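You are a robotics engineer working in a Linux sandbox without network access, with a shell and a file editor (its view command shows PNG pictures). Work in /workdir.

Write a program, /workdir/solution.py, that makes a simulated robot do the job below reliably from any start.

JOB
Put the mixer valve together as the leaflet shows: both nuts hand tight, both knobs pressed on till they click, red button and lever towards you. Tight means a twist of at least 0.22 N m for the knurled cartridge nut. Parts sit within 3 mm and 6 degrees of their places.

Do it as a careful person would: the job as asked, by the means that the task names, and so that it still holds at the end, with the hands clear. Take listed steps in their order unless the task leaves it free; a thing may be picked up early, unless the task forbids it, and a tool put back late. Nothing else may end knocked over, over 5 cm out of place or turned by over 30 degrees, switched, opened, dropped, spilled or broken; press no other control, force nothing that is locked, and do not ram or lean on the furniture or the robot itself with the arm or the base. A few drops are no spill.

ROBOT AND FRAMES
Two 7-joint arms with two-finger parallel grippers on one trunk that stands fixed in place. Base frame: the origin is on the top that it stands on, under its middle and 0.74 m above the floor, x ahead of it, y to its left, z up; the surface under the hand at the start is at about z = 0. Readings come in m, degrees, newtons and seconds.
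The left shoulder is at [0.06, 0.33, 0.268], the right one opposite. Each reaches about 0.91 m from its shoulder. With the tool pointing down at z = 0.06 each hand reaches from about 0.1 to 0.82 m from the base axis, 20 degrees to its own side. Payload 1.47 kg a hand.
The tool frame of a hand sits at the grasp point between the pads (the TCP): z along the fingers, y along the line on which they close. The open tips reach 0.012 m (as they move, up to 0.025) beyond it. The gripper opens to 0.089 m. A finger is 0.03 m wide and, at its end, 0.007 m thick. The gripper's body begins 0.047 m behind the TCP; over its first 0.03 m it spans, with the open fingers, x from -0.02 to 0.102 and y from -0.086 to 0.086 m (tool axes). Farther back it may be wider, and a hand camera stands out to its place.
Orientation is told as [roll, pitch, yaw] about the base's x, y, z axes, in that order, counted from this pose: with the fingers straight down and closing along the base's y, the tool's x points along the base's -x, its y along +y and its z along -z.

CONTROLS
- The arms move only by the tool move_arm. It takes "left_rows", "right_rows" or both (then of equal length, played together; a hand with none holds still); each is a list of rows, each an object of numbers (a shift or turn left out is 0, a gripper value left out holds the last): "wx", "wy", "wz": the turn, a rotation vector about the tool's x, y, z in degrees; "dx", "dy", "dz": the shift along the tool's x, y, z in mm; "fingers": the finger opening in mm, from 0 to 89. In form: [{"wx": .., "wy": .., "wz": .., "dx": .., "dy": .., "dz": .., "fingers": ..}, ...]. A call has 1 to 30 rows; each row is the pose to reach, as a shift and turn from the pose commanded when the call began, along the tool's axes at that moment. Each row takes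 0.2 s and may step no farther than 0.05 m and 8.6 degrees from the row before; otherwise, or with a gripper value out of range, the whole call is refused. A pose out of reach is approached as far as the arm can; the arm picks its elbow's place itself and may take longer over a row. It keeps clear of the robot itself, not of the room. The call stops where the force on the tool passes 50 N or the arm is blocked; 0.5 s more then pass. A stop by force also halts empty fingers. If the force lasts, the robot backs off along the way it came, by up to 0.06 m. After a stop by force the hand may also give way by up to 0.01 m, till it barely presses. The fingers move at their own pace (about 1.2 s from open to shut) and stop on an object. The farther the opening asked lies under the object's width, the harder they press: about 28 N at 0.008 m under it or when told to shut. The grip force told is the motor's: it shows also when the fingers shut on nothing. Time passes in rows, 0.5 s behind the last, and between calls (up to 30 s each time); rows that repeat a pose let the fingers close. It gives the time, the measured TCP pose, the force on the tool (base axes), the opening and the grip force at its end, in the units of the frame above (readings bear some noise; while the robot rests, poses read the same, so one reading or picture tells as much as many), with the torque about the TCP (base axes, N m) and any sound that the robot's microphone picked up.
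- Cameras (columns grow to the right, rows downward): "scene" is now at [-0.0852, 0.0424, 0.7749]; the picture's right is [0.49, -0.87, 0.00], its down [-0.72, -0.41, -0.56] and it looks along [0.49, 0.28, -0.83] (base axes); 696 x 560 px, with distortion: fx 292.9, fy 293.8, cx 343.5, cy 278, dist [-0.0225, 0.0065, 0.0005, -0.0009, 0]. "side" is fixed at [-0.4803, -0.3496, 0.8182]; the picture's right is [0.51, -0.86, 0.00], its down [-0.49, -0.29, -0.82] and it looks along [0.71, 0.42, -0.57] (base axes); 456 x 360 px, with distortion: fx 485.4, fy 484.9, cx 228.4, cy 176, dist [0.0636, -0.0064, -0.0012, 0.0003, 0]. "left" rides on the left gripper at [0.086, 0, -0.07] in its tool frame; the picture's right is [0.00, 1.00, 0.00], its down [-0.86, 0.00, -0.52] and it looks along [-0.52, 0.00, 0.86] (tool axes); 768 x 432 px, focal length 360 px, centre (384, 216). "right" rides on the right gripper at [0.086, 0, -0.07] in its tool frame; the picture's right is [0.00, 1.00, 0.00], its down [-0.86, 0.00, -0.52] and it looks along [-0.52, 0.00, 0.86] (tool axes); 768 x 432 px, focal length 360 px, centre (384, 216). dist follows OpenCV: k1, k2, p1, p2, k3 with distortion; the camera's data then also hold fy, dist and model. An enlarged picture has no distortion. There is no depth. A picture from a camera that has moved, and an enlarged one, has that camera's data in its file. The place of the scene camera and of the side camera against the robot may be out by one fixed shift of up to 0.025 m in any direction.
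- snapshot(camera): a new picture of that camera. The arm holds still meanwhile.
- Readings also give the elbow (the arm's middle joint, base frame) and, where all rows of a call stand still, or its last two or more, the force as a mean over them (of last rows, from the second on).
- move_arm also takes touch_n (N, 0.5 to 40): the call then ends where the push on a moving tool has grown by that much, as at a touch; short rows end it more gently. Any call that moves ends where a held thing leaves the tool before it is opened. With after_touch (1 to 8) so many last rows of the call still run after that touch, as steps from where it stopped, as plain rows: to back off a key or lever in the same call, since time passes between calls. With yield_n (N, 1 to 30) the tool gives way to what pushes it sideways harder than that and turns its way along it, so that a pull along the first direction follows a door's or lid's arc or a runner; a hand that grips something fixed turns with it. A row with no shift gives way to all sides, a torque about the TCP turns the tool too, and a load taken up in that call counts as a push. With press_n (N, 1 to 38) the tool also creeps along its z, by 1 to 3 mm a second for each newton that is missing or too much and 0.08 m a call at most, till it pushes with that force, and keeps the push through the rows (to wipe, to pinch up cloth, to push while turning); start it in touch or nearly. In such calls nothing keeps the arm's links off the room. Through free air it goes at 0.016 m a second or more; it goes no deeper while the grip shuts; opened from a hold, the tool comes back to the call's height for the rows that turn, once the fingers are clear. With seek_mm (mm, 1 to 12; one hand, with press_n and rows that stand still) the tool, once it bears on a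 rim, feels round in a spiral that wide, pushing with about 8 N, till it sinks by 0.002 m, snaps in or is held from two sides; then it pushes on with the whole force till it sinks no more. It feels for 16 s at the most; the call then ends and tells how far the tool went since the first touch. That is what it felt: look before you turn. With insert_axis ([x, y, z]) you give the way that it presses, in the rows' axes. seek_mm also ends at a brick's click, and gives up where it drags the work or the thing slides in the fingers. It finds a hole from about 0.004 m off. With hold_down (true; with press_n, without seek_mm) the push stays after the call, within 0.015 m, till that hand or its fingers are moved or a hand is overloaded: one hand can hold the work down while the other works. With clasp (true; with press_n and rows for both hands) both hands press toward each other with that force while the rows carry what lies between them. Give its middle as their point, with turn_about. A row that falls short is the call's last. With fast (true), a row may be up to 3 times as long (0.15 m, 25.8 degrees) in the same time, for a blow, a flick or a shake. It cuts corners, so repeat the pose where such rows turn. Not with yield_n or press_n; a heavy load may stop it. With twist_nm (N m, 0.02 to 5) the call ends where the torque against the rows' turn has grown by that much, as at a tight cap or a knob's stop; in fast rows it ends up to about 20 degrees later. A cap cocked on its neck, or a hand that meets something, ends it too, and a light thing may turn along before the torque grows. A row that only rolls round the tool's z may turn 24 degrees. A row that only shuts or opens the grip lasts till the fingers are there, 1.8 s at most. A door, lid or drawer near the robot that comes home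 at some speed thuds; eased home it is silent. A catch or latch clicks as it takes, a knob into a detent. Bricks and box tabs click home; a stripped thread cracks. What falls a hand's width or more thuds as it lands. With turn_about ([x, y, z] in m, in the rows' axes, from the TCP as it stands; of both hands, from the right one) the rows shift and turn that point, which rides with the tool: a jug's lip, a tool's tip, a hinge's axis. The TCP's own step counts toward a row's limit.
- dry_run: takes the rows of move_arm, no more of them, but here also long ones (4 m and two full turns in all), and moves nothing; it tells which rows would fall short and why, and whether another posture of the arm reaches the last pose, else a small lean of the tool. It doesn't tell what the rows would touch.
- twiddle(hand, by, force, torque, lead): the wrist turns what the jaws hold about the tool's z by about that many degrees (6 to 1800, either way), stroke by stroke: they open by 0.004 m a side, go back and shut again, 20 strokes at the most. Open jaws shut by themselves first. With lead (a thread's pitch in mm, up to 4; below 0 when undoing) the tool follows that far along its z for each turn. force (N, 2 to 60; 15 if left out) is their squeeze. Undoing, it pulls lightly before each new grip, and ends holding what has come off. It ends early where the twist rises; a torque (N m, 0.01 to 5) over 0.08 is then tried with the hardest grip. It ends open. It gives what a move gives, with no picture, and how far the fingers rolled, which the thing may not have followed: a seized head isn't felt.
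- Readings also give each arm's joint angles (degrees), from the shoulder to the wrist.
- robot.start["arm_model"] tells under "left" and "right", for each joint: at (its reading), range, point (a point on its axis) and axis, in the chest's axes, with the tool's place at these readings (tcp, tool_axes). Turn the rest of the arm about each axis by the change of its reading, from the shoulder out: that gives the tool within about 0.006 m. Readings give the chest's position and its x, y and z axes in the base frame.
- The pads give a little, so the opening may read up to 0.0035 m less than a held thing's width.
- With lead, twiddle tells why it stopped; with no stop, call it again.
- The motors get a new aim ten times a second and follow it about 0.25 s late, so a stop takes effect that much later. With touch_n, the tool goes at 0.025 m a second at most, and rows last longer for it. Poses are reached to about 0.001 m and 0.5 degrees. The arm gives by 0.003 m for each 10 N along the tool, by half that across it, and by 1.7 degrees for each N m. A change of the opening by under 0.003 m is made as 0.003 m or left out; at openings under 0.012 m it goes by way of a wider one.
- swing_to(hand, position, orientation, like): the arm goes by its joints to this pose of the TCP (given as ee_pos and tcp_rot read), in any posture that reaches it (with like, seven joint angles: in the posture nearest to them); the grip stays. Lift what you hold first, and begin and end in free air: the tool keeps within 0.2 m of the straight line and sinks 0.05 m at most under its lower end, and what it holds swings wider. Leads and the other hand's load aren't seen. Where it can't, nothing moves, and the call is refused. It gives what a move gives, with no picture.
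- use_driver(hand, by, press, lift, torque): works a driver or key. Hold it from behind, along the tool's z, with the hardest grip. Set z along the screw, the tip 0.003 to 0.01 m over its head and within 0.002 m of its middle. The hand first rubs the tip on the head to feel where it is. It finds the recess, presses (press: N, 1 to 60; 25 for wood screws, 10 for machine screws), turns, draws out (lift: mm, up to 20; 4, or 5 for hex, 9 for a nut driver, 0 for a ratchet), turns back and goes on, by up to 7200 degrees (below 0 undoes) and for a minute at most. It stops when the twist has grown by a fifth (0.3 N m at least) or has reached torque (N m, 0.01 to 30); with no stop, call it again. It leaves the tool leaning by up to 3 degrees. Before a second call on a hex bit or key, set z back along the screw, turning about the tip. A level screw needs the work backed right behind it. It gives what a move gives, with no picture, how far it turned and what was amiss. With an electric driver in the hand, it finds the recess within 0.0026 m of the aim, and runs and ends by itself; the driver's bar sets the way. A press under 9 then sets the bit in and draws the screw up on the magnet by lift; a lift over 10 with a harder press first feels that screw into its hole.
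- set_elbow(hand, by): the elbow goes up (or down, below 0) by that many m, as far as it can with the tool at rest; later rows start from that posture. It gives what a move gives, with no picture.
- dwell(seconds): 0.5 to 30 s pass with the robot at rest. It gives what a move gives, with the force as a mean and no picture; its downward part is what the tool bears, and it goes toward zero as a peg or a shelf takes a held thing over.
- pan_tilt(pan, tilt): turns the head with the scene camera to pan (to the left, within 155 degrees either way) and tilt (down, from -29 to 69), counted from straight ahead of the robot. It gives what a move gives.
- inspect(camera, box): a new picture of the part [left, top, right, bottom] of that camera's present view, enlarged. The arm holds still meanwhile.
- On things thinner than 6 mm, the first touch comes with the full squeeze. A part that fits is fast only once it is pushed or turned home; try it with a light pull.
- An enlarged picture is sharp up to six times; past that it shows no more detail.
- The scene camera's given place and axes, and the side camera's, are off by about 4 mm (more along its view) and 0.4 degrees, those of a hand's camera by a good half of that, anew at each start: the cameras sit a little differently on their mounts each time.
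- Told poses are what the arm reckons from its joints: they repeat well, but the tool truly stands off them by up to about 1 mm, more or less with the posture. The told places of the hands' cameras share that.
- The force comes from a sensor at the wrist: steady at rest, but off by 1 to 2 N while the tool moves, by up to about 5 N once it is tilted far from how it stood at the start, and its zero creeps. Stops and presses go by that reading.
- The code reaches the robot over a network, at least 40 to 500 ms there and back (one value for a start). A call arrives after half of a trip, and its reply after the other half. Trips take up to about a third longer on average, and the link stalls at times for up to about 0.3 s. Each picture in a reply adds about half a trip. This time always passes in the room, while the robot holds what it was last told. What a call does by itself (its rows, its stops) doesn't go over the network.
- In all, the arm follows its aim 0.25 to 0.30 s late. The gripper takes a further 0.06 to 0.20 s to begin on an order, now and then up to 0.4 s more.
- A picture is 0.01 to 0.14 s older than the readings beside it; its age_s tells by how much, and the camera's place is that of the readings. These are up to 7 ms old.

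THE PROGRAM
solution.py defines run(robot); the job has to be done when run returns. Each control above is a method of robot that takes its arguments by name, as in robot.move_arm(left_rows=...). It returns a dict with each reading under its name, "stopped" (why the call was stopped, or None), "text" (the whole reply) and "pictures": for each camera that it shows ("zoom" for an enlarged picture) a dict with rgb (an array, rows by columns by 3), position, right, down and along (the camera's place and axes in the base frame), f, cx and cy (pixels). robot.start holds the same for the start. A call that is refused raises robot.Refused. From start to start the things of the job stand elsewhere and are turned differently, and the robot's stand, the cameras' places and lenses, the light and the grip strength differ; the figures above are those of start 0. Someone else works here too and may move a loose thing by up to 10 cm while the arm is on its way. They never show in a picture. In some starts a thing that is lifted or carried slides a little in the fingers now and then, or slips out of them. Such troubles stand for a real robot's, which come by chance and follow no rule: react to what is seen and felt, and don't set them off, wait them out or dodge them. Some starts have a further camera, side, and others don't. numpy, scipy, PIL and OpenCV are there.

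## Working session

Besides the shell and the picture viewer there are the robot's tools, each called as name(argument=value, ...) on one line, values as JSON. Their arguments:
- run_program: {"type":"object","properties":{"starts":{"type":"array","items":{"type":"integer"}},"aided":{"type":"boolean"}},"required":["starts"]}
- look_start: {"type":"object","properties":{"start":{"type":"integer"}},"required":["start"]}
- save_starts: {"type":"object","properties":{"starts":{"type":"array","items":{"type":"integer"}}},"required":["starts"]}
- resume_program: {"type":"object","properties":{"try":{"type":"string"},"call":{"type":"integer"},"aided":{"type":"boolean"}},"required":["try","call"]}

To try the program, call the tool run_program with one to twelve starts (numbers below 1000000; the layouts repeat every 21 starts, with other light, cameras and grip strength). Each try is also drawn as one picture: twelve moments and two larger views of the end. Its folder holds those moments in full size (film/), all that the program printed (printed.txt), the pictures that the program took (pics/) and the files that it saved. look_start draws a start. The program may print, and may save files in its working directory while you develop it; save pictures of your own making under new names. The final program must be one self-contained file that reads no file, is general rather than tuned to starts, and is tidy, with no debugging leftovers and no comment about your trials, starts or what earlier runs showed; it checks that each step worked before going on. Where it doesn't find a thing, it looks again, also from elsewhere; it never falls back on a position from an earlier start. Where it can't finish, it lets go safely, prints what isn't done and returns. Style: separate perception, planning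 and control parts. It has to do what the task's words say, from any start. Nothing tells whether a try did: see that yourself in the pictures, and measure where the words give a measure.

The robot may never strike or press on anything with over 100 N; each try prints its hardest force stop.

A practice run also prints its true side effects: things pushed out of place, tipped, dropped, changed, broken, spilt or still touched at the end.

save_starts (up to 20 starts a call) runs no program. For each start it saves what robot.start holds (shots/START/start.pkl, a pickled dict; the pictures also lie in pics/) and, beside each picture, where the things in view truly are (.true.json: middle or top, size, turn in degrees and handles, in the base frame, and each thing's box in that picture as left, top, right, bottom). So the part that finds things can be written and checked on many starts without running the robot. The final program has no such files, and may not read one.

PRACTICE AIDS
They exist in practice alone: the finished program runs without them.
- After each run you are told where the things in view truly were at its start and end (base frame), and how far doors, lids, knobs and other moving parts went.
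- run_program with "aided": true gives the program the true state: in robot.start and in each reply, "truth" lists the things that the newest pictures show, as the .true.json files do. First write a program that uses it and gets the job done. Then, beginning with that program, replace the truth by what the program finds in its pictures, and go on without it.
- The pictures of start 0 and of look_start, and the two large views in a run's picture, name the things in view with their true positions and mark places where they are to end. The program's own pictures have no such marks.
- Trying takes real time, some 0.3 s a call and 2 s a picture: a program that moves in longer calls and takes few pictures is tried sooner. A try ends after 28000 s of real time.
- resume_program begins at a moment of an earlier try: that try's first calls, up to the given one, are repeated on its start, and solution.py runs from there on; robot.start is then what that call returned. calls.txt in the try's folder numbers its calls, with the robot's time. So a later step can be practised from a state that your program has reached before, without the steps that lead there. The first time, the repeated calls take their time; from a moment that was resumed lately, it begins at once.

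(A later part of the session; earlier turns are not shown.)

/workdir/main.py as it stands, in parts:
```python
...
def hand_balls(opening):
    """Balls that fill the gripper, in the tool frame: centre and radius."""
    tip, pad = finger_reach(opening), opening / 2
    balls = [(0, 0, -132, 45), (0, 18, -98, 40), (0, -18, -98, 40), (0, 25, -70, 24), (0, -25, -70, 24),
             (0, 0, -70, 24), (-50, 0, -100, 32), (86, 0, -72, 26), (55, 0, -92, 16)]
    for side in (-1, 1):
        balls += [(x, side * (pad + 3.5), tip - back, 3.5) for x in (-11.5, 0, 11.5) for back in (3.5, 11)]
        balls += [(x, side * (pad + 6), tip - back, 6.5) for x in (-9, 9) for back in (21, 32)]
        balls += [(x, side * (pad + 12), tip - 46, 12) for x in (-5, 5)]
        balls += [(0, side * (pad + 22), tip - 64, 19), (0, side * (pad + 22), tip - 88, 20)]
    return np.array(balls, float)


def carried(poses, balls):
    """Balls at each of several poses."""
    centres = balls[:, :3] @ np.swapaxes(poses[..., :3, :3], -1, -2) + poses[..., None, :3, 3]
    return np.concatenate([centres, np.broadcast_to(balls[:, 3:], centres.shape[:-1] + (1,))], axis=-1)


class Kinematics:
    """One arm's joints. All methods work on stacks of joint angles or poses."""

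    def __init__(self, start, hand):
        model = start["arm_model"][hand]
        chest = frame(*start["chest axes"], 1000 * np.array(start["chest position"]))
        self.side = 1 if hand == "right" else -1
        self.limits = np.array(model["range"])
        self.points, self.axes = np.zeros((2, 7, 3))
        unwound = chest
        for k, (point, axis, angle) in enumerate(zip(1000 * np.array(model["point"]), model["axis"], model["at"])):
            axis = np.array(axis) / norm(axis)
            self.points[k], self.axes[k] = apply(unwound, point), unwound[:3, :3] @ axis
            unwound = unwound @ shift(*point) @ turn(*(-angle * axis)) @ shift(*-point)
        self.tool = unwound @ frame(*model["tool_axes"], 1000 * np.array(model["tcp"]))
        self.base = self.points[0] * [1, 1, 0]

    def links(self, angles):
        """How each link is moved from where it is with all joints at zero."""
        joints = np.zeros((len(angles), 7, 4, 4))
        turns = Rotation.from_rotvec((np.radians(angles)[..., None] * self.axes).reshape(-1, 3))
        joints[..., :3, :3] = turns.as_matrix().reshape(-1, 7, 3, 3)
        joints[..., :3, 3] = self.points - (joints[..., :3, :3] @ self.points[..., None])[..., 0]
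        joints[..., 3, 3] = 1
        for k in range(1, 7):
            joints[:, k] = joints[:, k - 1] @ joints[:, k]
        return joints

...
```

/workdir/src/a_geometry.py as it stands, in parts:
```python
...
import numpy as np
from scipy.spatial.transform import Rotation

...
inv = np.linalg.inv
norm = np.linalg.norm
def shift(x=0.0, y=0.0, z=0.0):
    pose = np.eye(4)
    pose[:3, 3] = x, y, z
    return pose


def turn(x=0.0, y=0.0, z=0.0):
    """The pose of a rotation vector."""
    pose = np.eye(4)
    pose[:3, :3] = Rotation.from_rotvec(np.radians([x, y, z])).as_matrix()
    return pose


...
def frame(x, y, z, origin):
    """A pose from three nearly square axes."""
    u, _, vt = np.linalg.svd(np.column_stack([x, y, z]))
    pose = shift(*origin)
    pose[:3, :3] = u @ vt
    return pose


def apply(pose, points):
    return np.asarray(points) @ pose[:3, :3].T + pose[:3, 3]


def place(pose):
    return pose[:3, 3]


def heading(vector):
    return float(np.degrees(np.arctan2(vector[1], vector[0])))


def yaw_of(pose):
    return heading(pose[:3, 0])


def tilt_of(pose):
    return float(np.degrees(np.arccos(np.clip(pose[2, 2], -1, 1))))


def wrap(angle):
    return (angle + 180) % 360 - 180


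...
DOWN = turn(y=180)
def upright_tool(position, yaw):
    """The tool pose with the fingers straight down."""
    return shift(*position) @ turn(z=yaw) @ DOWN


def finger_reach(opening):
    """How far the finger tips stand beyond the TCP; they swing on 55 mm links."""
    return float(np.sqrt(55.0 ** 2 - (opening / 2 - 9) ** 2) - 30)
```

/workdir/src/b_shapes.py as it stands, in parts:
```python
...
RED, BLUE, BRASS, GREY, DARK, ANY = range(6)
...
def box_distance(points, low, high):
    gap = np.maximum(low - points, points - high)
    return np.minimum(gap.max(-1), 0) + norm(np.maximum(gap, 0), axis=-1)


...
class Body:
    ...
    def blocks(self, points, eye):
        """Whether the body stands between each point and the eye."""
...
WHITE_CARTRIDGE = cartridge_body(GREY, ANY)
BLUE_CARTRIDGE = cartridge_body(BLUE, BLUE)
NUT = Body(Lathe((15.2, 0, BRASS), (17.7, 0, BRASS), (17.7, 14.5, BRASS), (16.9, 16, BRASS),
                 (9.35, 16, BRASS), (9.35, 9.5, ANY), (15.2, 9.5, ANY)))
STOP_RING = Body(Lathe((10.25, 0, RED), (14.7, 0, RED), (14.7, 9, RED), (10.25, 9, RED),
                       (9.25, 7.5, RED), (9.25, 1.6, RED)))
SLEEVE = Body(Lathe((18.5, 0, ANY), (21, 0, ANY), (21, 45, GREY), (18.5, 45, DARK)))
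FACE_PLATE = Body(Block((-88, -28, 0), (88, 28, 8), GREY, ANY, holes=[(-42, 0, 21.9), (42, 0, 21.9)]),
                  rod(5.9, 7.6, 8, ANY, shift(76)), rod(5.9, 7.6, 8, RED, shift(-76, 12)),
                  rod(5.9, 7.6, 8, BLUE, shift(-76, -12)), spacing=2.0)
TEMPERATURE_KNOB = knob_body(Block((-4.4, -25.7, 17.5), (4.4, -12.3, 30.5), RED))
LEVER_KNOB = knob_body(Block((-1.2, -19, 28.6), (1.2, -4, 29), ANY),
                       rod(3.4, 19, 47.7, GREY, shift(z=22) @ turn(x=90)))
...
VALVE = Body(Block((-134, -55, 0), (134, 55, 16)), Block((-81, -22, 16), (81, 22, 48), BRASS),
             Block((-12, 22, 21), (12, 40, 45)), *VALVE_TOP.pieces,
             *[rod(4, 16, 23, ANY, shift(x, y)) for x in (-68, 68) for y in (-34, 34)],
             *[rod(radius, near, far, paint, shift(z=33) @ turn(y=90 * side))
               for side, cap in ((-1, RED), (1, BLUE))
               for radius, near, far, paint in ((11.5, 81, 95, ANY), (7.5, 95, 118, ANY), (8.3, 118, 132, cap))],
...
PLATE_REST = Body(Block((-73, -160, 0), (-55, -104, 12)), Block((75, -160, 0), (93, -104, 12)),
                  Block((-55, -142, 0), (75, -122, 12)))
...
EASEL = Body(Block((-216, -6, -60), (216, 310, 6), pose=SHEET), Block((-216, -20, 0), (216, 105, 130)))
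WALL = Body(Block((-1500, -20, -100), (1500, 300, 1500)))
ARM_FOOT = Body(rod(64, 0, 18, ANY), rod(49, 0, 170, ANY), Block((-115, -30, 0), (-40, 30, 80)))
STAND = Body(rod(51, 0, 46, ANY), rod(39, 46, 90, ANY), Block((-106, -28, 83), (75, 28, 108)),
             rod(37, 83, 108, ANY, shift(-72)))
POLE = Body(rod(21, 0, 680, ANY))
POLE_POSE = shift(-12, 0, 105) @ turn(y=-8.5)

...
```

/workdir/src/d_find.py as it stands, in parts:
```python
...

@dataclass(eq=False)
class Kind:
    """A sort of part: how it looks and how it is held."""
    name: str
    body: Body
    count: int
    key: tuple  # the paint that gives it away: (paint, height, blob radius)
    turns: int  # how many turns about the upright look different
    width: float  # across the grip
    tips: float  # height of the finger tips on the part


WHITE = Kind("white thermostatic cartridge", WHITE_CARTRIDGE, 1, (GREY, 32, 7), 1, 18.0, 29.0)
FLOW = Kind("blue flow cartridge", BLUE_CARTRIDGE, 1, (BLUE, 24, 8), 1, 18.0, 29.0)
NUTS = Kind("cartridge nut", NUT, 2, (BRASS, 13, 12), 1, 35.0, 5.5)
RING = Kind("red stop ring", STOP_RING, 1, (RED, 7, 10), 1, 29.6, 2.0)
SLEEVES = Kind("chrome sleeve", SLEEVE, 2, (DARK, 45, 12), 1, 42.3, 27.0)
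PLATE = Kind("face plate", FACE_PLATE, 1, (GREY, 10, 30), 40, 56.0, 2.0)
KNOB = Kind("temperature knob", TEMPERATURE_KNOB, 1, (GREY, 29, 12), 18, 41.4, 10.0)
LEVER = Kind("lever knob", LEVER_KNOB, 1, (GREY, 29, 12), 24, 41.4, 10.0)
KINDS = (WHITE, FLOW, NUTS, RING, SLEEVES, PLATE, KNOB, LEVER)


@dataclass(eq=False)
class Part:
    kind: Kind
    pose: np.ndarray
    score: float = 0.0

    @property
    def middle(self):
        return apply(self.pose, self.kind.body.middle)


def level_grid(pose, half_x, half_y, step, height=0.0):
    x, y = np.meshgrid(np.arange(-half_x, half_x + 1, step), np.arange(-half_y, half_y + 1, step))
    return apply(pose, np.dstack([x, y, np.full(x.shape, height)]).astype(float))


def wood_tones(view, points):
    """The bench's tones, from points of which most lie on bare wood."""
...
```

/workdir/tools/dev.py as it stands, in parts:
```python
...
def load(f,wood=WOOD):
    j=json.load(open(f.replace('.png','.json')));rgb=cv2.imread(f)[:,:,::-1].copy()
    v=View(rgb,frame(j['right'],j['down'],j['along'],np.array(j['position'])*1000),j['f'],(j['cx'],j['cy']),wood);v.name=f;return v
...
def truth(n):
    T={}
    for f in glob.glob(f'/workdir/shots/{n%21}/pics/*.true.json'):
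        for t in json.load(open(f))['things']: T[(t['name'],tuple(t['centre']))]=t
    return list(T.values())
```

View /tmp/m1.png

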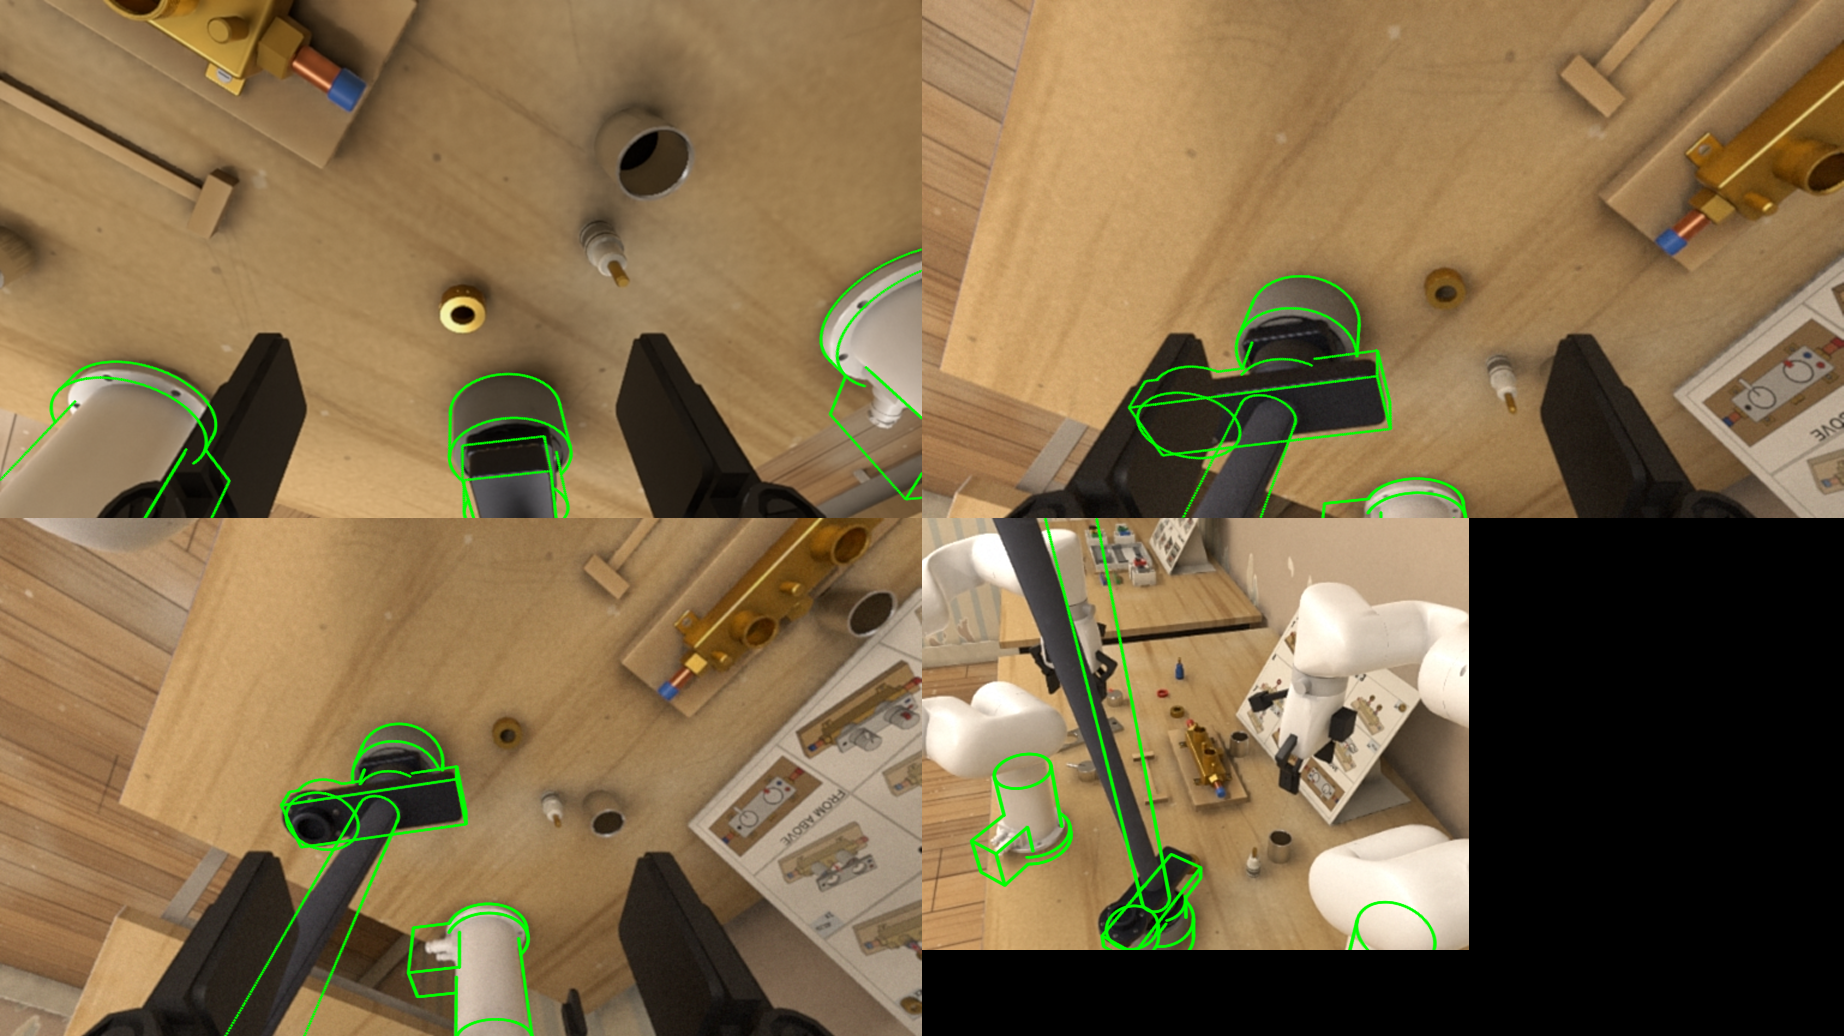

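```bash
cd /workdir; sed -i 's/^POLE = Body(rod(21, 0, 680, ANY))/POLE = Body(rod(22, 0, 680, ANY))/; s/turn(y=-8.5)/turn(y=-10)/' src/b_shapes.py
python3 - <<'E'
p='/workdir/src/a_geometry.py';s=open(p).read()
s=s.replace("from scipy.spatial.transform import Rotation","from scipy.sparse.csgraph import dijkstra\nfrom scipy.spatial.distance import cdist\nfrom scipy.spatial.transform import Rotation")
open(p,'w').write(s)
E
cat > src/e_kin.py <<'E'
# =============================================================================
# Planning: the arms' kinematics and the room they take up
# =============================================================================

# Balls that fill the right arm with all joints at zero: link, centre from the base, radius.
LINK_BALLS = np.array([
    (1, 0, 0, 200, 50), (1, 0, 0, 265, 56), (1, 0, 45, 268, 54),
    (2, 0, 88, 268, 55), (2, 0, 85, 330, 52), (2, 0, 60, 385, 55), (2, 0, 15, 430, 54),
    (3, 0, 0, 490, 48), (3, 25, 0, 530, 50), (3, 52, 0, 561, 52),
    (4, 52, -40, 561, 48), (4, 52, -75, 561, 50), (4, 25, -78, 625, 50), (4, 0, -70, 680, 50),
    (4, -20, -30, 700, 50), (4, -25, 0, 725, 48),
    (5, -25, 0, 775, 44), (5, -25, -35, 820, 48), (5, -25, -65, 860, 44), (5, -25, -65, 903, 44),
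    (6, -25, -10, 903, 44), (6, -65, 0, 900, 44), (6, -101, 0, 890, 46), (6, -101, 0, 930, 46),
    (6, -101, 0, 975, 44)], float)
SHOULDER_BALLS = slice(0, 6)
WRIST_BALLS = slice(19, None)  # with those of the hand, which follow
JOINT_COSTS = np.array([1.0, 1.0, 0.8, 0.8, 0.5, 0.5, 0.3])


def hand_balls(opening):
    """Balls that fill the gripper, in the tool frame: centre and radius."""
    tip, pad = finger_reach(opening), opening / 2
    balls = [(0, 0, -132, 45), (0, 18, -98, 40), (0, -18, -98, 40), (0, 25, -70, 24), (0, -25, -70, 24),
             (0, 0, -70, 24), (-50, 0, -100, 32), (86, 0, -72, 26), (55, 0, -92, 16)]
    for side in (-1, 1):
        balls += [(x, side * (pad + 3.5), tip - back, 3.5) for x in (-11.5, 0, 11.5) for back in (3.5, 11)]
        balls += [(x, side * (pad + 6), tip - back, 6.5) for x in (-9, 9) for back in (21, 32)]
        balls += [(x, side * (pad + 12), tip - 46, 12) for x in (-5, 5)]
        balls += [(0, side * (pad + 22), tip - 64, 19), (0, side * (pad + 22), tip - 88, 20)]
    return np.array(balls, float)


def part_balls(part):
    """A row of balls round a part."""
    body = part.kind.body
    half = (body.high - body.low) / 2
    count = int(np.ceil(half.max() / np.median(half)))
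    way = np.eye(3)[half.argmax()] * half.max()
    centres = apply(part.pose, np.linspace(body.middle - way, body.middle + way, 2 * count + 1)[1::2])
    return np.c_[centres, np.full(count, 1.2 * np.median(half))]


def carried(poses, balls):
    """Balls at each of several poses."""
    centres = balls[:, :3] @ np.swapaxes(poses[..., :3, :3], -1, -2) + poses[..., None, :3, 3]
    return np.concatenate([centres, np.broadcast_to(balls[:, 3:], centres.shape[:-1] + (1,))], axis=-1)


class Kinematics:
    """One arm's joints. All methods work on stacks of joint angles or poses."""

    def __init__(self, start, hand):
        model = start["arm_model"][hand]
        chest = frame(*start["chest axes"], 1000 * np.array(start["chest position"]))
        self.side = 1 if hand == "right" else -1
        self.limits = np.array(model["range"], float)
        self.limits[3, 0] = 25  # a straighter elbow can't guide the tool
        self.points, self.axes = np.zeros((2, 7, 3))
        unwound = chest
        for k, (point, axis, angle) in enumerate(zip(1000 * np.array(model["point"]), model["axis"], model["at"])):
            axis = np.array(axis) / norm(axis)
            self.points[k], self.axes[k] = apply(unwound, point), unwound[:3, :3] @ axis
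            unwound = unwound @ shift(*point) @ turn(*(-angle * axis)) @ shift(*-point)
        self.tool = unwound @ frame(*model["tool_axes"], 1000 * np.array(model["tcp"]))
        self.base = self.points[0] * [1, 1, 0]

    def links(self, angles):
        """How each link is moved from where it is with all joints at zero."""
        joints = np.zeros((len(angles), 7, 4, 4))
        turns = Rotation.from_rotvec((np.radians(angles)[..., None] * self.axes).reshape(-1, 3))
        joints[..., :3, :3] = turns.as_matrix().reshape(-1, 7, 3, 3)
        joints[..., :3, 3] = self.points - (joints[..., :3, :3] @ self.points[..., None])[..., 0]
        joints[..., 3, 3] = 1
        for k in range(1, 7):
            joints[:, k] = joints[:, k - 1] @ joints[:, k]
        return joints

    def poses(self, angles):
        return self.links(np.atleast_2d(angles))[:, 6] @ self.tool

    def balls(self, angles, tool):
        """The balls of the links, followed by those that ride with the tool."""
        links = self.links(np.atleast_2d(angles))
        centres = np.c_[LINK_BALLS[:, 1:4] * [1, self.side, 1] + self.base, np.ones(len(LINK_BALLS))]
        balls = (links[:, LINK_BALLS[:, 0].astype(int) - 1] @ centres[..., None])[..., 0]
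        balls[..., 3] = LINK_BALLS[:, 4]
        return np.concatenate([balls, carried(links[:, 6] @ self.tool, tool)], axis=1)

    def slack(self, angles):
        """How far the joints keep from their limits."""
        return np.minimum(angles - self.limits[:, 0], self.limits[:, 1] - angles).min(-1)

    def seeds(self, poses, posture):
        """A posture, turned toward each pose at the shoulder and at the wrist."""
        way = poses[:, :3, 3] - self.base
        own = place(self.poses(posture)[0]) - self.base
        angles = np.tile(np.array(posture, float), (len(poses), 1))
        angles[:, 0] = wrap(angles[:, 0] + self.side * (np.degrees(np.arctan2(way[:, 1], way[:, 0])) - heading(own)))
        tools = self.poses(angles)
        left = np.swapaxes(tools[:, :3, :3], 1, 2) @ poses[:, :3, :3]
        roll = np.degrees(np.arctan2(left[:, 1, 0] - left[:, 0, 1], left[:, 0, 0] + left[:, 1, 1]))
        angles[:, 6] = wrap(angles[:, 6] + roll * np.sign(self.axes[6] @ self.tool[:3, 2]))
        return angles

    def solve(self, poses, seeds, still):
        """Joint angles near the seeds for the poses, with one joint kept still; NaN where there are none."""
        angles = np.array(seeds, float)
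        busy = np.arange(len(angles))
        for _ in range(20):
            if not len(busy):
                break
            links = self.links(angles[busy])
            tools = links[:, 6] @ self.tool
            twist = Rotation.from_matrix(poses[busy, :3, :3] @ np.swapaxes(tools[:, :3, :3], 1, 2)).as_rotvec()
            miss = np.c_[poses[busy, :3, 3] - tools[:, :3, 3], 300 * twist]
            axes = (links[..., :3, :3] @ self.axes[..., None])[..., 0]
            points = (links[..., :3, :3] @ self.points[..., None])[..., 0] + links[..., :3, 3]
            rates = np.concatenate([np.cross(axes, tools[:, None, :3, 3] - points), 300 * axes], axis=2)
            rates[:, still] = 0
            step = np.degrees(rates @ np.linalg.solve(np.swapaxes(rates, 1, 2) @ rates + 20 * np.eye(6), miss[..., None]))
            angles[busy] += step[..., 0] / np.maximum(1, abs(step).max(1) / 25)
            busy = busy[abs(miss).max(1) > 0.3]
        angles[busy] = np.nan
        return angles
E
cat > src/f_world.py <<'E'
# =============================================================================
# Planning: what stands in the way
# =============================================================================

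AMPLE = 50.0  # wider gaps count as this wide


class World:
    """What is known of the bench, and the arms that work on it."""

    def __init__(self, arms, valve, leaflet, wall):
        self.arms, self.valve, self.leaflet, self.wall = arms, valve, leaflet, wall
        self.loose, self.mounted = [], []

    def other(self, arm):
        return next(a for a in self.arms if a is not arm)

    def fixtures(self):
        return [(VALVE, self.valve), (EASEL, self.leaflet), (WALL, self.wall), (STAND, shift()), (POLE, POLE_POSE),
                *[(ARM_FOOT, shift(*arm.kin.base)) for arm in self.arms]]

    def things(self, without=()):
        parts = [part.shape for part in self.loose + self.mounted if part not in without]
        return self.fixtures() + [(PLATE_REST, self.valve)] + parts

    def clearance(self, arm, without=(), other_balls=None):
        """A function that tells how far each stack of the arm's balls keeps from everything else."""
        things = self.things(without)
        others = self.other(arm).balls() if other_balls is None else other_balls

        def gaps(balls):
            own = ball_gaps(balls[:, WRIST_BALLS], balls[:, SHOULDER_BALLS])
            moving = balls[:, 2:]
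            flat = moving.reshape(-1, 4)
            gap = np.minimum(room_round(flat, things), (cdist(flat[:, :3], others[:, :3]) - others[:, 3]).min(1) - flat[:, 3])
            return np.minimum(gap.reshape(moving.shape[:2]).min(1), own)

        return gaps

    def visible(self, eye, points, balls=None):
        """Which points neither a fixture nor an arm hides from the eye."""
        balls = np.vstack([arm.balls() for arm in self.arms]) if balls is None else balls
        flat = points.reshape(-1, 3)
        seen = ~behind_balls(eye, flat, balls)
        for body, pose in self.fixtures():
            back = inv(pose)
            seen[seen] = ~body.blocks(apply(back, flat[seen]), apply(back, eye))
        return seen.reshape(points.shape[:-1])


def room_round(balls, things):
    """The gap between each ball and the nearest thing."""
    gap = np.full(len(balls), AMPLE)
    for body, pose in things:
        near = np.flatnonzero(norm(balls[:, :3] - apply(pose, body.middle), axis=1) - body.size - balls[:, 3] < gap)
        local = apply(inv(pose), balls[near, :3])
        close = box_distance(local, body.low, body.high) - balls[near, 3] < gap[near]
        if close.any():
            near = near[close]
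            gap[near] = np.minimum(gap[near], body.distance(local[close]) - balls[near, 3])
    return gap


def ball_gaps(ones, others):
    """The least gap between two sets of balls, stack by stack."""
    distance = norm(ones[..., :, None, :3] - others[..., None, :, :3], axis=-1)
    return (distance - ones[..., :, None, 3] - others[..., None, :, 3]).min((-1, -2))


def lowest(balls):
    return (balls[..., 2] - balls[..., 3]).min(-1)


def behind_balls(eye, points, balls):
    ways = (points - eye) / norm(points - eye, axis=1)[:, None]
    centres = balls[:, :3] - eye
    tangent = (centres ** 2).sum(1) - balls[:, 3] ** 2
    return (ways @ centres[tangent > 0].T > np.sqrt(tangent[tangent > 0])).any(1)


# =============================================================================
# Planning: routes through free air
# =============================================================================

PLAIN = (0, 0, 0, 130, 0, 45, 0)
CARRY_FLOOR = 55.0  # routes stay above parts that may not have been seen


def stations(kin, rings, wrists):
    """Postures with the tool upright, all round the base, at the given (radius, height) and wrist angles."""
    poses = np.array([upright_tool(kin.base + [radius, 0, height], 180) for radius, height in rings])
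    ahead = kin.solve(poses, kin.seeds(poses, PLAIN), 2)
    return np.array([[shoulder, *angles[1:6], wrist] for angles in ahead[kin.slack(ahead) > 3]
                     for shoulder in range(-165, 166, 15) for wrist in wrists])


def raised(kin, angles):
    """Postures with the tool straight above where it is."""
    poses = np.array([shift(z=rise) for rise in (70, 150, 250)]) @ kin.poses(angles)
    found = kin.solve(poses, [angles] * 3, 4 if abs(angles[4]) > 90 else 2)
    return found[kin.slack(found) > 3]


def between(one, other):
    return np.linspace(one, other, 3 + int(norm((other - one) * JOINT_COSTS) / 2.2))


def plan_route(world, arm, goal, margin):
    """Postures from the arm's present one to the goal, or None. The margin may shrink toward both ends."""
    kin, tool, gaps = arm.kin, arm.tool_balls(), world.clearance(arm)

    def room(angles):
        balls = kin.balls(angles, tool)
        return np.minimum(gaps(balls), lowest(balls) - CARRY_FLOOR)

    ends = np.array([arm.angles, goal])
    end_room = room(ends) - 2

    def free(angles):
        away = cdist(angles * JOINT_COSTS, ends * JOINT_COSTS)
        return room(angles) >= np.minimum((end_room + 0.5 * np.maximum(away - 4, 0)).min(1), margin)

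    if free(between(*ends)).all():
        return ends
    rings = ((170, 420), (250, 220), (260, 400), (420, 220), (430, 420), (600, 280))
    nodes = np.vstack([raised(kin, ends[0]), raised(kin, ends[1]), stations(kin, rings, ends[:, 6])])
    nodes = np.vstack([ends, nodes[free(nodes)]])
    lengths = cdist(nodes * JOINT_COSTS, nodes * JOINT_COSTS)
    lengths = lengths + 25 + lengths ** 2 / 600
    checked = set()
    for _ in range(500):
        total, before = dijkstra(lengths, indices=1, return_predecessors=True)
        if np.isinf(total[0]):
            break
        path = [0]
        while path[-1] != 1:
            path.append(before[path[-1]])
        for edge in set(zip(path, path[1:])) - checked:
            if free(between(*nodes[list(edge)])).all():
                checked.add(edge)
            else:
                lengths[edge] = lengths[edge[::-1]] = np.inf
        if checked.issuperset(zip(path, path[1:])):
            return nodes[path]
    return None


def swings(kin, one, other):
    """The stops on a way between two postures, so that the tool never strays far from a straight line."""
    tools = kin.poses(np.linspace(one, other, 9))[:, :3, 3]
    astray = norm(tools - np.linspace(tools[0], tools[-1], 9), axis=1).max()
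    if astray < 120 and tools[:, 2].min() > tools[[0, -1], 2].min() - 25:
        return [other]
    return swings(kin, one, (one + other) / 2) + swings(kin, (one + other) / 2, other)


def rests(world, arm):
    """Drawn-in postures of an arm that keep clear of the room, and their balls."""
    angles = stations(arm.kin, ((170, 420), (260, 400)), [arm.angles[6]])
    balls = arm.kin.balls(angles, arm.tool_balls())
    clear = world.clearance(arm, other_balls=column(world.other(arm)))(balls) > 30
    return angles[clear], balls[clear]


def column(arm):
    """The balls of an arm that can't be moved out of the way."""
    return np.array([[*arm.kin.base[:2], height, 62] for height in range(200, 560, 60)])
E
cat > src/g_plan.py <<'E'
# =============================================================================
# Planning: grasps and placings
# =============================================================================

# Families of postures: penalty, a member, the joint that is kept still.
FAMILIES = ((0, PLAIN, 2),
            (14, (0, 0, 35, 130, 0, 45, 0), 2), (14, (0, 0, -35, 130, 0, 45, 0), 2),
            (28, (0, -10, -35, 160, 165, -35, 0), 4), (28, (0, -10, 35, 160, -165, -35, 0), 4))
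BACK_OFF = 90.0  # from a grasp up to the pose that looks at it
HOVER = 135.0  # height of a part's foot while it is carried over the valve
DETOUR = 70.0  # penalty for setting a part down and taking it anew


@dataclass
class Approach:
    """A straight way for one arm from a pose in free air down to a working pose."""
    arm: object
    high: np.ndarray
    low: np.ndarray
    angles: np.ndarray  # at the high pose
    low_angles: np.ndarray
    cost: float
    direct: bool = True  # whether the part can go to its place in this grip


def rate(world, arm, lows, highs, costs, openings, without=(), only_best=True):
    """The approach for each pair of poses, or None where there is none (or a better one is known)."""
    kin, gaps = arm.kin, world.clearance(arm, without, column(world.other(arm)))
    tool = np.vstack([hand_balls(opening) for opening in openings])
    found = [None] * len(lows)
    best = np.full(len(lows), np.inf)
    for penalty, posture, still in FAMILIES:
        rows = np.flatnonzero(costs + penalty < (best.min() if only_best else best))
        if not len(rows):
            break
        low = kin.solve(lows[rows], kin.seeds(lows[rows], posture), still)
        rows, low = rows[kin.slack(low) > 7], low[kin.slack(low) > 7]
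        high = kin.solve(highs[rows], low, still)
        rows, low, high = (a[kin.slack(high) > 7] for a in (rows, low, high))
        if not len(rows):
            continue
        room = np.full(len(rows), AMPLE)
        for share in (0, 0.15, 0.5, 1):
            balls = kin.balls(low + share * (high - low), tool)
            balls[..., 3] += 6 * (balls[..., 3] > 20)
            room = np.minimum(room, gaps(balls))
        total = (costs[rows] + penalty + 40 * np.exp(-np.maximum(room, 0) / 8)
                 + 25 * np.exp((7 - np.minimum(kin.slack(low), kin.slack(high))) / 8)
                 + 0.06 * norm((high - arm.angles) * JOINT_COSTS, axis=1))
        for k in np.flatnonzero((room > 0.5) & (total < best[rows])):
            row = rows[k]
            best[row], found[row] = total[k], Approach(arm, highs[row], lows[row], high[k], low[k], total[k])
    return found


def cheapest(approaches):
    return min((a for a in approaches if a), key=lambda a: a.cost, default=None)


def grip_pose(kind, spin, along=0.0, rise=0.0, lean=0.0):
    """A tool pose in the part's frame. A leaning tool holds with the low corner of its pads."""
    corner = shift(along, 0, kind.tips + rise + 7 * abs(np.sin(np.radians(lean))))
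    return corner @ turn(z=spin) @ DOWN @ turn(y=lean) @ shift(8 * np.sign(lean), 0, -finger_reach(kind.width))


def over_valve(poses, foot):
    """Tool poses raised so that a part whose foot was at a height hovers over the valve."""
    return shift(z=HOVER - foot) @ poses


def plan_placing(world, arm, kind, hold, seat):
    """The best way to bring a held part, at `hold` in the tool frame, to its seat."""
    spins = range(0, 360, 15) if kind.turns == 1 else [0]
    lows = np.array([seat @ turn(z=spin) @ inv(hold) for spin in spins])
    return cheapest(rate(world, arm, lows, over_valve(lows, seat[2, 3]), np.zeros(len(lows)), [kind.width + 6]))


def placing_costs(world, arm, kind, grips, seat):
    """What it takes to seat a part in each grip; infinite where it can't be done."""
    if kind.turns == 1:
        placing = plan_placing(world, arm, kind, inv(grips[0]), seat)
        return np.full(len(grips), placing.cost if placing else np.inf)
    lows = seat @ grips
    placings = rate(world, arm, lows, over_valve(lows, seat[2, 3]), np.zeros(len(lows)), [kind.width + 6], only_best=False)
    return np.array([placing.cost if placing else np.inf for placing in placings])


def plan_grasp(world, part, seat, without=()):
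    """The best approach of either arm to a part that stands on its foot; with a seat, one that suits it."""
    kind, found = part.kind, []
    pose = part.pose @ turn(z=-yaw_of(part.pose)) if kind.turns == 1 else part.pose
    choices = np.array(list(itertools.product(kind.spins, kind.alongs, (0, 2, 4) if tilt_of(pose) > 2 else (0,))))
    openings = [kind.opening, kind.width]
    pads = np.vstack([hand_balls(opening) for opening in openings])
    for lean in (0, 15, -15, 30, -30):
        if found and cheapest(found).cost < DETOUR + abs(lean):
            break
        grips = np.array([grip_pose(kind, *choice, lean) for choice in choices])
        costs = abs(lean) + 0.3 * abs(choices[:, 1]) + 3 * choices[:, 2] + kind.spin_cost(choices[:, 0])
        costs[lowest(carried(pose @ grips, pads)) < 1] = np.inf
        for arm in world.arms:
            placing = np.full(len(grips), np.inf)
            if seat is not None and lean == 0:
                placing = 0.5 * placing_costs(world, arm, kind, grips, seat)
            approaches = rate(world, arm, pose @ grips, pose @ grips @ shift(z=-BACK_OFF),
                              costs + np.minimum(placing, DETOUR), openings, (part, *without))
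            for approach, cost in zip(approaches, placing):
                if approach:
                    approach.direct = cost < DETOUR
                    found.append(approach)
    return cheapest(found)


def plan_set_down(world, arm, kind, hold, shunned=()):
    """The best way to stand a held part on a free spot near the valve, away from the shunned points."""
    spots = level_grid(world.valve @ shift(y=-110), 330, 210, 20).reshape(-1, 3)
    things = world.things()
    poses = [shift(*spot) @ turn(z=yaw_of(world.valve)) for spot in spots]
    balls = np.array([part_balls(Part(kind, pose)) for pose in poses])
    room = room_round(balls.reshape(-1, 4), things).reshape(balls.shape[:2]).min(1)
    reach = cdist(spots, [a.kin.base for a in world.arms])
    costs = AMPLE - room + 0.03 * norm(spots - place(world.valve), axis=1) + 0.3 * np.maximum(300 - reach.min(1), 0)
    for point in shunned:
        costs[norm(spots - point * [1, 1, 0], axis=1) < 60 + kind.body.size] = np.inf
    order = [k for k in np.argsort(costs)[:24] if room[k] > 12 and np.isfinite(costs[k])]
    if not order:
        return None
    spins = range(0, 360, 180 if kind is PLATE else 30)
    lows = np.array([poses[k] @ turn(z=spin) @ inv(hold) for k in order for spin in spins])
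    return cheapest(rate(world, arm, lows, shift(z=BACK_OFF) @ lows, np.repeat(costs[order], len(spins)), [kind.opening]))
E
python3 - <<'E'
p='/workdir/src/d_find.py';s=open(p).read()
i=s.index('@dataclass(eq=False)\nclass Kind');j=s.index('def level_grid')
s=s[:i]+'''@dataclass(eq=False)
class Kind:
    """A sort of part: how it looks and how it is held."""
    name: str
    body: Body
    key: tuple  # the paint that gives it away: (paint, height, blob radius)
    width: float  # across the grip
    tips: float  # height of the finger tips on the part
    turns: int = 1  # how many turns about the upright look different
    spins: tuple = tuple(range(0, 360, 15))  # turns of the hand in which it may be held
    alongs: tuple = (0,)  # places along its x at which it may be held

    @property
    def opening(self):
        return self.width + 13

    def spin_cost(self, spins):
        return 0.2 * abs(wrap(2 * (spins - self.spins[0]))) / 2 * (self.turns > 1)


KNOB_SPINS = (90, 60, 75, 105, 120, 240, 255, 270, 285, 300)
WHITE = Kind("white cartridge", WHITE_CARTRIDGE, (GREY, 32, 7), 18.1, 29.0)
FLOW = Kind("blue cartridge", BLUE_CARTRIDGE, (BLUE, 24, 8), 18.1, 29.0)
NUTS = Kind("cartridge nut", NUT, (BRASS, 13, 12), 35.0, 5.5)
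RING = Kind("stop ring", STOP_RING, (RED, 7, 10), 29.6, 2.0)
SLEEVES = Kind("sleeve", SLEEVE, (DARK, 45, 12), 42.3, 27.0)
PLATE = Kind("face plate", FACE_PLATE, (GREY, 10, 30), 56.0, 1.5, 40, (0, 180), (0, -20, 20, -40, 40))
KNOB = Kind("temperature knob", TEMPERATURE_KNOB, (GREY, 29, 12), 41.4, 11.0, 18, KNOB_SPINS)
LEVER = Kind("lever knob", LEVER_KNOB, (GREY, 29, 12), 41.4, 11.0, 24, KNOB_SPINS)
KINDS = (WHITE, FLOW, NUTS, RING, SLEEVES, PLATE, KNOB, LEVER)


@dataclass(eq=False)
class Part:
    kind: Kind
    pose: np.ndarray
    score: float = 0.0

    @property
    def middle(self):
        return apply(self.pose, self.kind.body.middle)

    @property
    def shape(self):
        return self.kind.body, self.pose


'''+s[j:]
open(p,'w').write(s)
E
cat > /tmp/t6.py <<'E'
import sys;sys.path.insert(0,'/workdir/tools')
from dev import *
VS=pickle.load(open('/workdir/valves.pkl','rb'))
class FA:
    def __init__(s,st,h): s.hand=h;s.kin=Kinematics(st,h);s.angles=np.array(st[h+'_joint angles']);s.opening=89;s.load=None
    def tool_balls(s): return np.vstack([hand_balls(s.opening)]+([part_balls(s.load)] if s.load else []))
    def balls(s): return s.kin.balls(s.angles,s.tool_balls())[0]
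NAMES={'white':WHITE,'blue':FLOW,'nut':NUTS,'ring':RING,'sleeve':SLEEVES,'plate':PLATE,'temperature':KNOB,'lever':LEVER}
def mkworld(n):
    st=pickle.load(open(f'/workdir/shots/{n}/start.pkl','rb'))
    V={0:shift(395.3,140.9)@turn(z=-135),2:shift(395.3,140.9)@turn(z=-135)}.get(n,VS[n][0])
    V=shift(*place(V))@turn(z=45*round(yaw_of(V)/45))
    T=truth(n);L=[t for t in T if t['name']=='leaflet'][0]
    W=World([FA(st,'left'),FA(st,'right')],V,shift(L['centre'][0]*1000,L['centre'][1]*1000)@turn(z=L['yaw']),V@shift(y=400))
    for t in T:
        for k,kind in NAMES.items():
            if k in t['name']:
                P=turn(z=t['yaw']);c=np.array(t['centre'])*1000-apply(P,kind.body.middle)
                W.loose.append(Part(kind,shift(c[0],c[1],t['foot_top_z'][0]*1000 if t['tilt']==0 else 12)@P))
    return W
STEPS=[(WHITE,-42,48),(FLOW,42,48),(NUTS,-42,70.3),(NUTS,42,70.3),(RING,-42,82),(SLEEVES,-42,48),(SLEEVES,42,48),(PLATE,0,68),(KNOB,-42,94),(LEVER,42,94)]
def go(W,a,q):
    t=time.time()
    for m in (30,12):
        r=plan_route(W,a,q,m)
        if r is not None: break
    if r is None: a.angles=q;return 'NOROUTE(%.1f)'%(time.time()-t)
    a.angles=q
    return '%d%s'%(len(r)-1,'!' if m<30 else '')+('(%.1f)'%(time.time()-t) if time.time()-t>.5 else '')
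def park(W,b,avoid):
    q,B=rests(W,b)
    q=np.vstack([q,b.angles]);B=np.concatenate([B,b.balls()[None]])
    sc=np.minimum(ball_gaps(B,avoid[None]),110)-.1*norm((q-b.angles)*JOINT_COSTS,axis=1)
    for k in np.argsort(-sc)[:4]:
        if k==len(q)-1: return 'stay%.0f'%sc[k]
        old=b.angles;r=go(W,b,q[k])
        if 'NO' not in r: return 'park%.0f/'%sc[k]+r
        b.angles=old
    return 'NOPARK'
if __name__=='__main__':
  for n in map(int,sys.argv[1:]):
    W=mkworld(n);print('layout',n)
    for kind,x,z in STEPS:
        seat=W.valve@shift(x,0,z);c=[p for p in W.loose if p.kind is kind]
        if not c: continue
        p=c[0];t=time.time();g=plan_grasp(W,p,seat);dt=time.time()-t
        if not g: print('  ',kind.name,'NO GRASP',place(p.pose));W.loose.remove(p);continue
        a=g.arm;o=W.other(a);a.opening=kind.opening
        avoid=a.kin.balls(np.vstack([between(a.angles,g.angles)[::4],g.angles,g.low_angles]),a.tool_balls()).reshape(-1,4)
        s=park(W,o,avoid)+' '+go(W,a,g.angles)
        W.loose.remove(p);hold=inv(g.low)@p.pose;a.load=Part(kind,hold);a.opening=kind.width
        pl=plan_placing(W,a,kind,hold,seat) if g.direct else plan_set_down(W,a,kind,hold)
        if pl:
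            avoid=a.kin.balls(np.vstack([between(a.angles,pl.angles)[::4],pl.angles,pl.low_angles]),a.tool_balls()).reshape(-1,4)
            s+=' | '+park(W,o,avoid)+' '+go(W,a,pl.angles)
        else: s+=' NOPLACE'
        a.load=None;W.mounted.append(Part(kind,seat))
        if g.cost>35 or 'NO' in s or '!' in s or '(' in s or len(sys.argv)<3: print('   %-16s %s r%.0f c%.0f %s lean%.0f q%s %s t%.1f'%(kind.name,a.hand[0],norm(place(g.low)[:2]-a.kin.base[:2]),g.cost,'' if g.direct else 'INDIRECT',180-tilt_of(g.low),g.low_angles.round().astype(int).tolist(),s,dt))
E
python3 /tmp/t6.py 0
```

```text
layout 0
   white cartridge  l r431 c24  lean0 q[74, 10, 0, 137, 0, 33, 59] park100/2 1 | park110/1 1 t0.1
   blue cartridge   l r649 c18  lean0 q[-6, 46, 0, 79, 0, 55, 54] park110/1 1 | park110/1 1 t0.1
   cartridge nut    l r485 c11  lean0 q[3, 22, 0, 125, 0, 33, 48] park110/1 1 | park110/1 1 t0.1
   cartridge nut    r r357 c40  lean0 q[78, 3, 0, 152, 0, 24, -57] park102/1 2 | park101/1 1 t0.2
   stop ring        l r548 c79 INDIRECT lean0 q[-6, 31, 0, 110, 0, 39, 39] park102/1 1 | park110/1 1 t0.1
   sleeve           l r482 c19  lean0 q[28, 18, 0, 126, 0, 36, 43] park110/1 1 | park110/1 2 t0.1
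   sleeve           l r472 c13  lean0 q[67, 17, 0, 128, 0, 35, 37] park110/1 1 | park110/1 1 t0.1
   face plate       l r316 c11  lean0 q[-21, -1, 0, 160, 0, 21, 133] park110/1 1 | park110/1 2 t0.1
   temperature knob l r471 c10  lean0 q[-18, 19, 0, 128, 0, 33, -134] park110/1 2 | park110/1 1 t0.1
   lever knob       r r695 c16  lean0 q[75, 59, 0, 58, 0, 62, -27] park52/1 2 | park68/1 1 t0.1
```

```bash
cd /workdir; sed -i 's/,70.3)/,66)/g' /tmp/t6.py; time python3 /tmp/t6.py $(seq 0 19)
```

```text
layout 0
   cartridge nut    r r357 c42  lean0 q[78, 3, 0, 152, 0, 24, -57] park102/1 2 | park101/1 1 t0.2
   sleeve           l r472 c13  lean0 q[67, 17, 0, 128, 0, 35, 112] park98/2!(2.2) 1 | park110/1 1 t0.1
   lever knob       r r695 c16  lean0 q[75, 59, 0, 58, 0, 62, -27] park-55/1 NOROUTE(3.4) | park62/2 1 t0.1
layout 1
   blue cartridge   l r403 c46  lean0 q[94, 6, 0, 143, 0, 31, -11] park88/2 1 | park26/1 2 t0.2
   cartridge nut    l r743 c105 INDIRECT lean15 q[67, 60, 0, 63, -8, 44, 27] park107/1 2 | park110/1 2 t0.6
   stop ring        r r590 c45  lean0 q[64, 38, 0, 98, 0, 44, -11] park34/2!(2.4) 2 | park110/1 2 t0.2
   sleeve           l r417 c18  lean0 q[75, 9, 0, 140, 0, 31, 105] park96/2 NOROUTE(4.0) | park108/1 1 t0.1
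   sleeve           r r598 c24  lean0 q[-5, 37, 0, 96, 0, 48, -20] park56/2 3(0.6) | park110/1 1 t0.1
layout 2
   lever knob       r r493 c52  lean0 q[68, 22, 0, 123, 0, 35, 46] park104/1 1 | park107/1 2 t0.1
layout 3
   sleeve           l r496 c14  lean0 q[67, 20, 0, 123, 0, 37, -38] park101/2!(2.3) 2 | stay110 1 t0.1
   face plate       r r559 c26  lean0 q[80, 33, 0, 107, 0, 40, 10] park-36/2 3!(2.5) | park36/1 2 t0.1
   temperature knob r r614 c43  lean0 q[63, 41, 0, 91, 0, 48, -47] park110/1 2 | park110/1 2 t0.1
   lever knob       r r402 c107 INDIRECT lean30 q[81, 25, 0, 116, 12, 67, 15] park67/1 2 | park67/1 2 t0.4
layout 4
layout 5
   cartridge nut NO GRASP [298.   6.   0.]
   sleeve           l r550 c108 INDIRECT lean30 q[93, 23, 0, 126, 74, 6, 95] stay42 2!(2.6) | NOPARK 5(2.5) t0.4
layout 6
   sleeve           l r351 c102 INDIRECT lean15 q[79, 0, 0, 150, 26, 36, 57] park110/1 1 | park110/1 2 t0.4
   face plate       r r669 c18  lean0 q[74, 54, 0, 71, 0, 56, -156] park-14/1 NOROUTE(3.0) | park65/3(0.5) 2 t0.1
layout 7
   cartridge nut    r r391 c39  lean0 q[80, 8, 0, 145, 0, 26, -85] stay105 1 | park97/2 1 t0.1
   stop ring        r r681 c37  lean0 q[60, 56, 0, 66, 0, 58, -75] park110/1 2 | park110/1 2 t0.2
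layout 8
   white cartridge  r r594 c96 INDIRECT lean15 q[81, 29, 0, 114, -4, 23, 10] park13/2 1 | park31/1 2 t0.2
   cartridge nut    l r395 c104 INDIRECT lean15 q[80, 12, 0, 138, 22, 38, 47] park100/2 2 | park110/1 2 t0.5
   face plate       r r713 c30  lean0 q[73, 68, 0, 45, 0, 67, -124] stay-56 NOROUTE(3.4) | park44/3(0.7) 2 t0.1
layout 9
   face plate       r r662 c38  lean0 q[71, 51, 0, 74, 0, 55, 48] park84/1 1 | park94/1 1 t0.1
   temperature knob r r678 c40  lean0 q[46, 55, 0, 67, 0, 58, -66] park110/1 2 | park110/1 2 t0.1
layout 10
layout 11
   stop ring        r r690 c28  lean0 q[78, 59, 0, 61, 0, 61, 18] park-32/1 NOROUTE(4.9) | park33/3 1 t0.1
   sleeve           l r229 c67  lean0 q[96, -8, -111, 148, 165, -30, 119] park99/1 2 | stay110 1 t0.1
layout 12
   stop ring        r r698 c27  lean0 q[71, 61, 0, 56, 0, 63, -49] park6/1 2 | park77/3(2.0) 1 t0.1
layout 13
   cartridge nut    l r121 c89  lean0 q[65, -13, -27, 170, 165, -23, 83] park95/1 2 | park110/1 1 t0.3
layout 14
   stop ring        l r291 c47  lean0 q[0, -6, 0, 165, 0, 21, 45] park110/1 2 | park110/1 1 t0.2
   sleeve           l r315 c44  lean0 q[82, -8, 0, 160, 0, 27, 82] park110/1 1 | park110/1 1 t0.2
   face plate       r r492 c41  lean0 q[71, 22, 0, 124, 0, 35, -38] park34/2 3(1.3) | stay96 2 t0.1
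   temperature knob l r461 c26  lean0 q[7, 18, 0, 131, 0, 32, 44] park97/2!(3.7) 2 | park110/1 2 t0.1
layout 15
   blue cartridge   l r255 c42  lean0 q[-2, -21, 0, 172, 0, 30, 43] park102/1 1 | stay110 1 t0.1
layout 16
layout 17
   white cartridge  l r469 c18  lean0 q[84, 16, 0, 129, 0, 35, -111] park79/3!(4.1) 1 | stay87 1 t0.1
   cartridge nut    l r375 c108 INDIRECT lean30 q[77, 23, 0, 121, 10, 65, 11] stay102 1 | stay102 2 t0.7
   face plate       r r539 c35  lean0 q[78, 29, 0, 112, 0, 39, -155] park27/2 NOROUTE(5.0) | park57/1 2 t0.1
   lever knob       r r437 c113 INDIRECT lean15 q[64, 23, 35, 126, -3, 45, 48] park54/3(0.5) 1 | park26/1 2 t0.4
layout 18
   cartridge nut    l r478 c16  lean0 q[84, 21, 0, 127, 0, 33, -66] park56/3(0.8) 2 | park68/1 1 t0.1
   stop ring        r r651 c28  lean0 q[74, 49, 0, 78, 0, 53, 89] park-52/1 NOROUTE(3.6) | park42/2 1 t0.2
   sleeve           r r538 c68  lean0 q[56, 32, 35, 111, -26, 45, -44] park-1/2 2 | park9/1 2 t0.2
   temperature knob r r600 c136 INDIRECT lean30 q[44, 34, 0, 107, 51, 35, -104] park106/1 1 | stay110 2 t0.6
   lever knob       l r355 c112 INDIRECT lean30 q[67, 11, 0, 140, 35, 50, 34] park100/1 1 | park110/1 1 t0.4
layout 19
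   sleeve           r r347 c39  lean0 q[80, -2, 0, 154, 0, 28, 65] stay110 1 | park97/2 1 t0.2
   lever knob       l r552 c8  lean0 q[64, 31, 0, 109, 0, 40, 32] park100/2!(2.6) 2 | park110/1 1 t0.1
real	2m42.228s
user	2m37.618s
sys	0m4.760s
```

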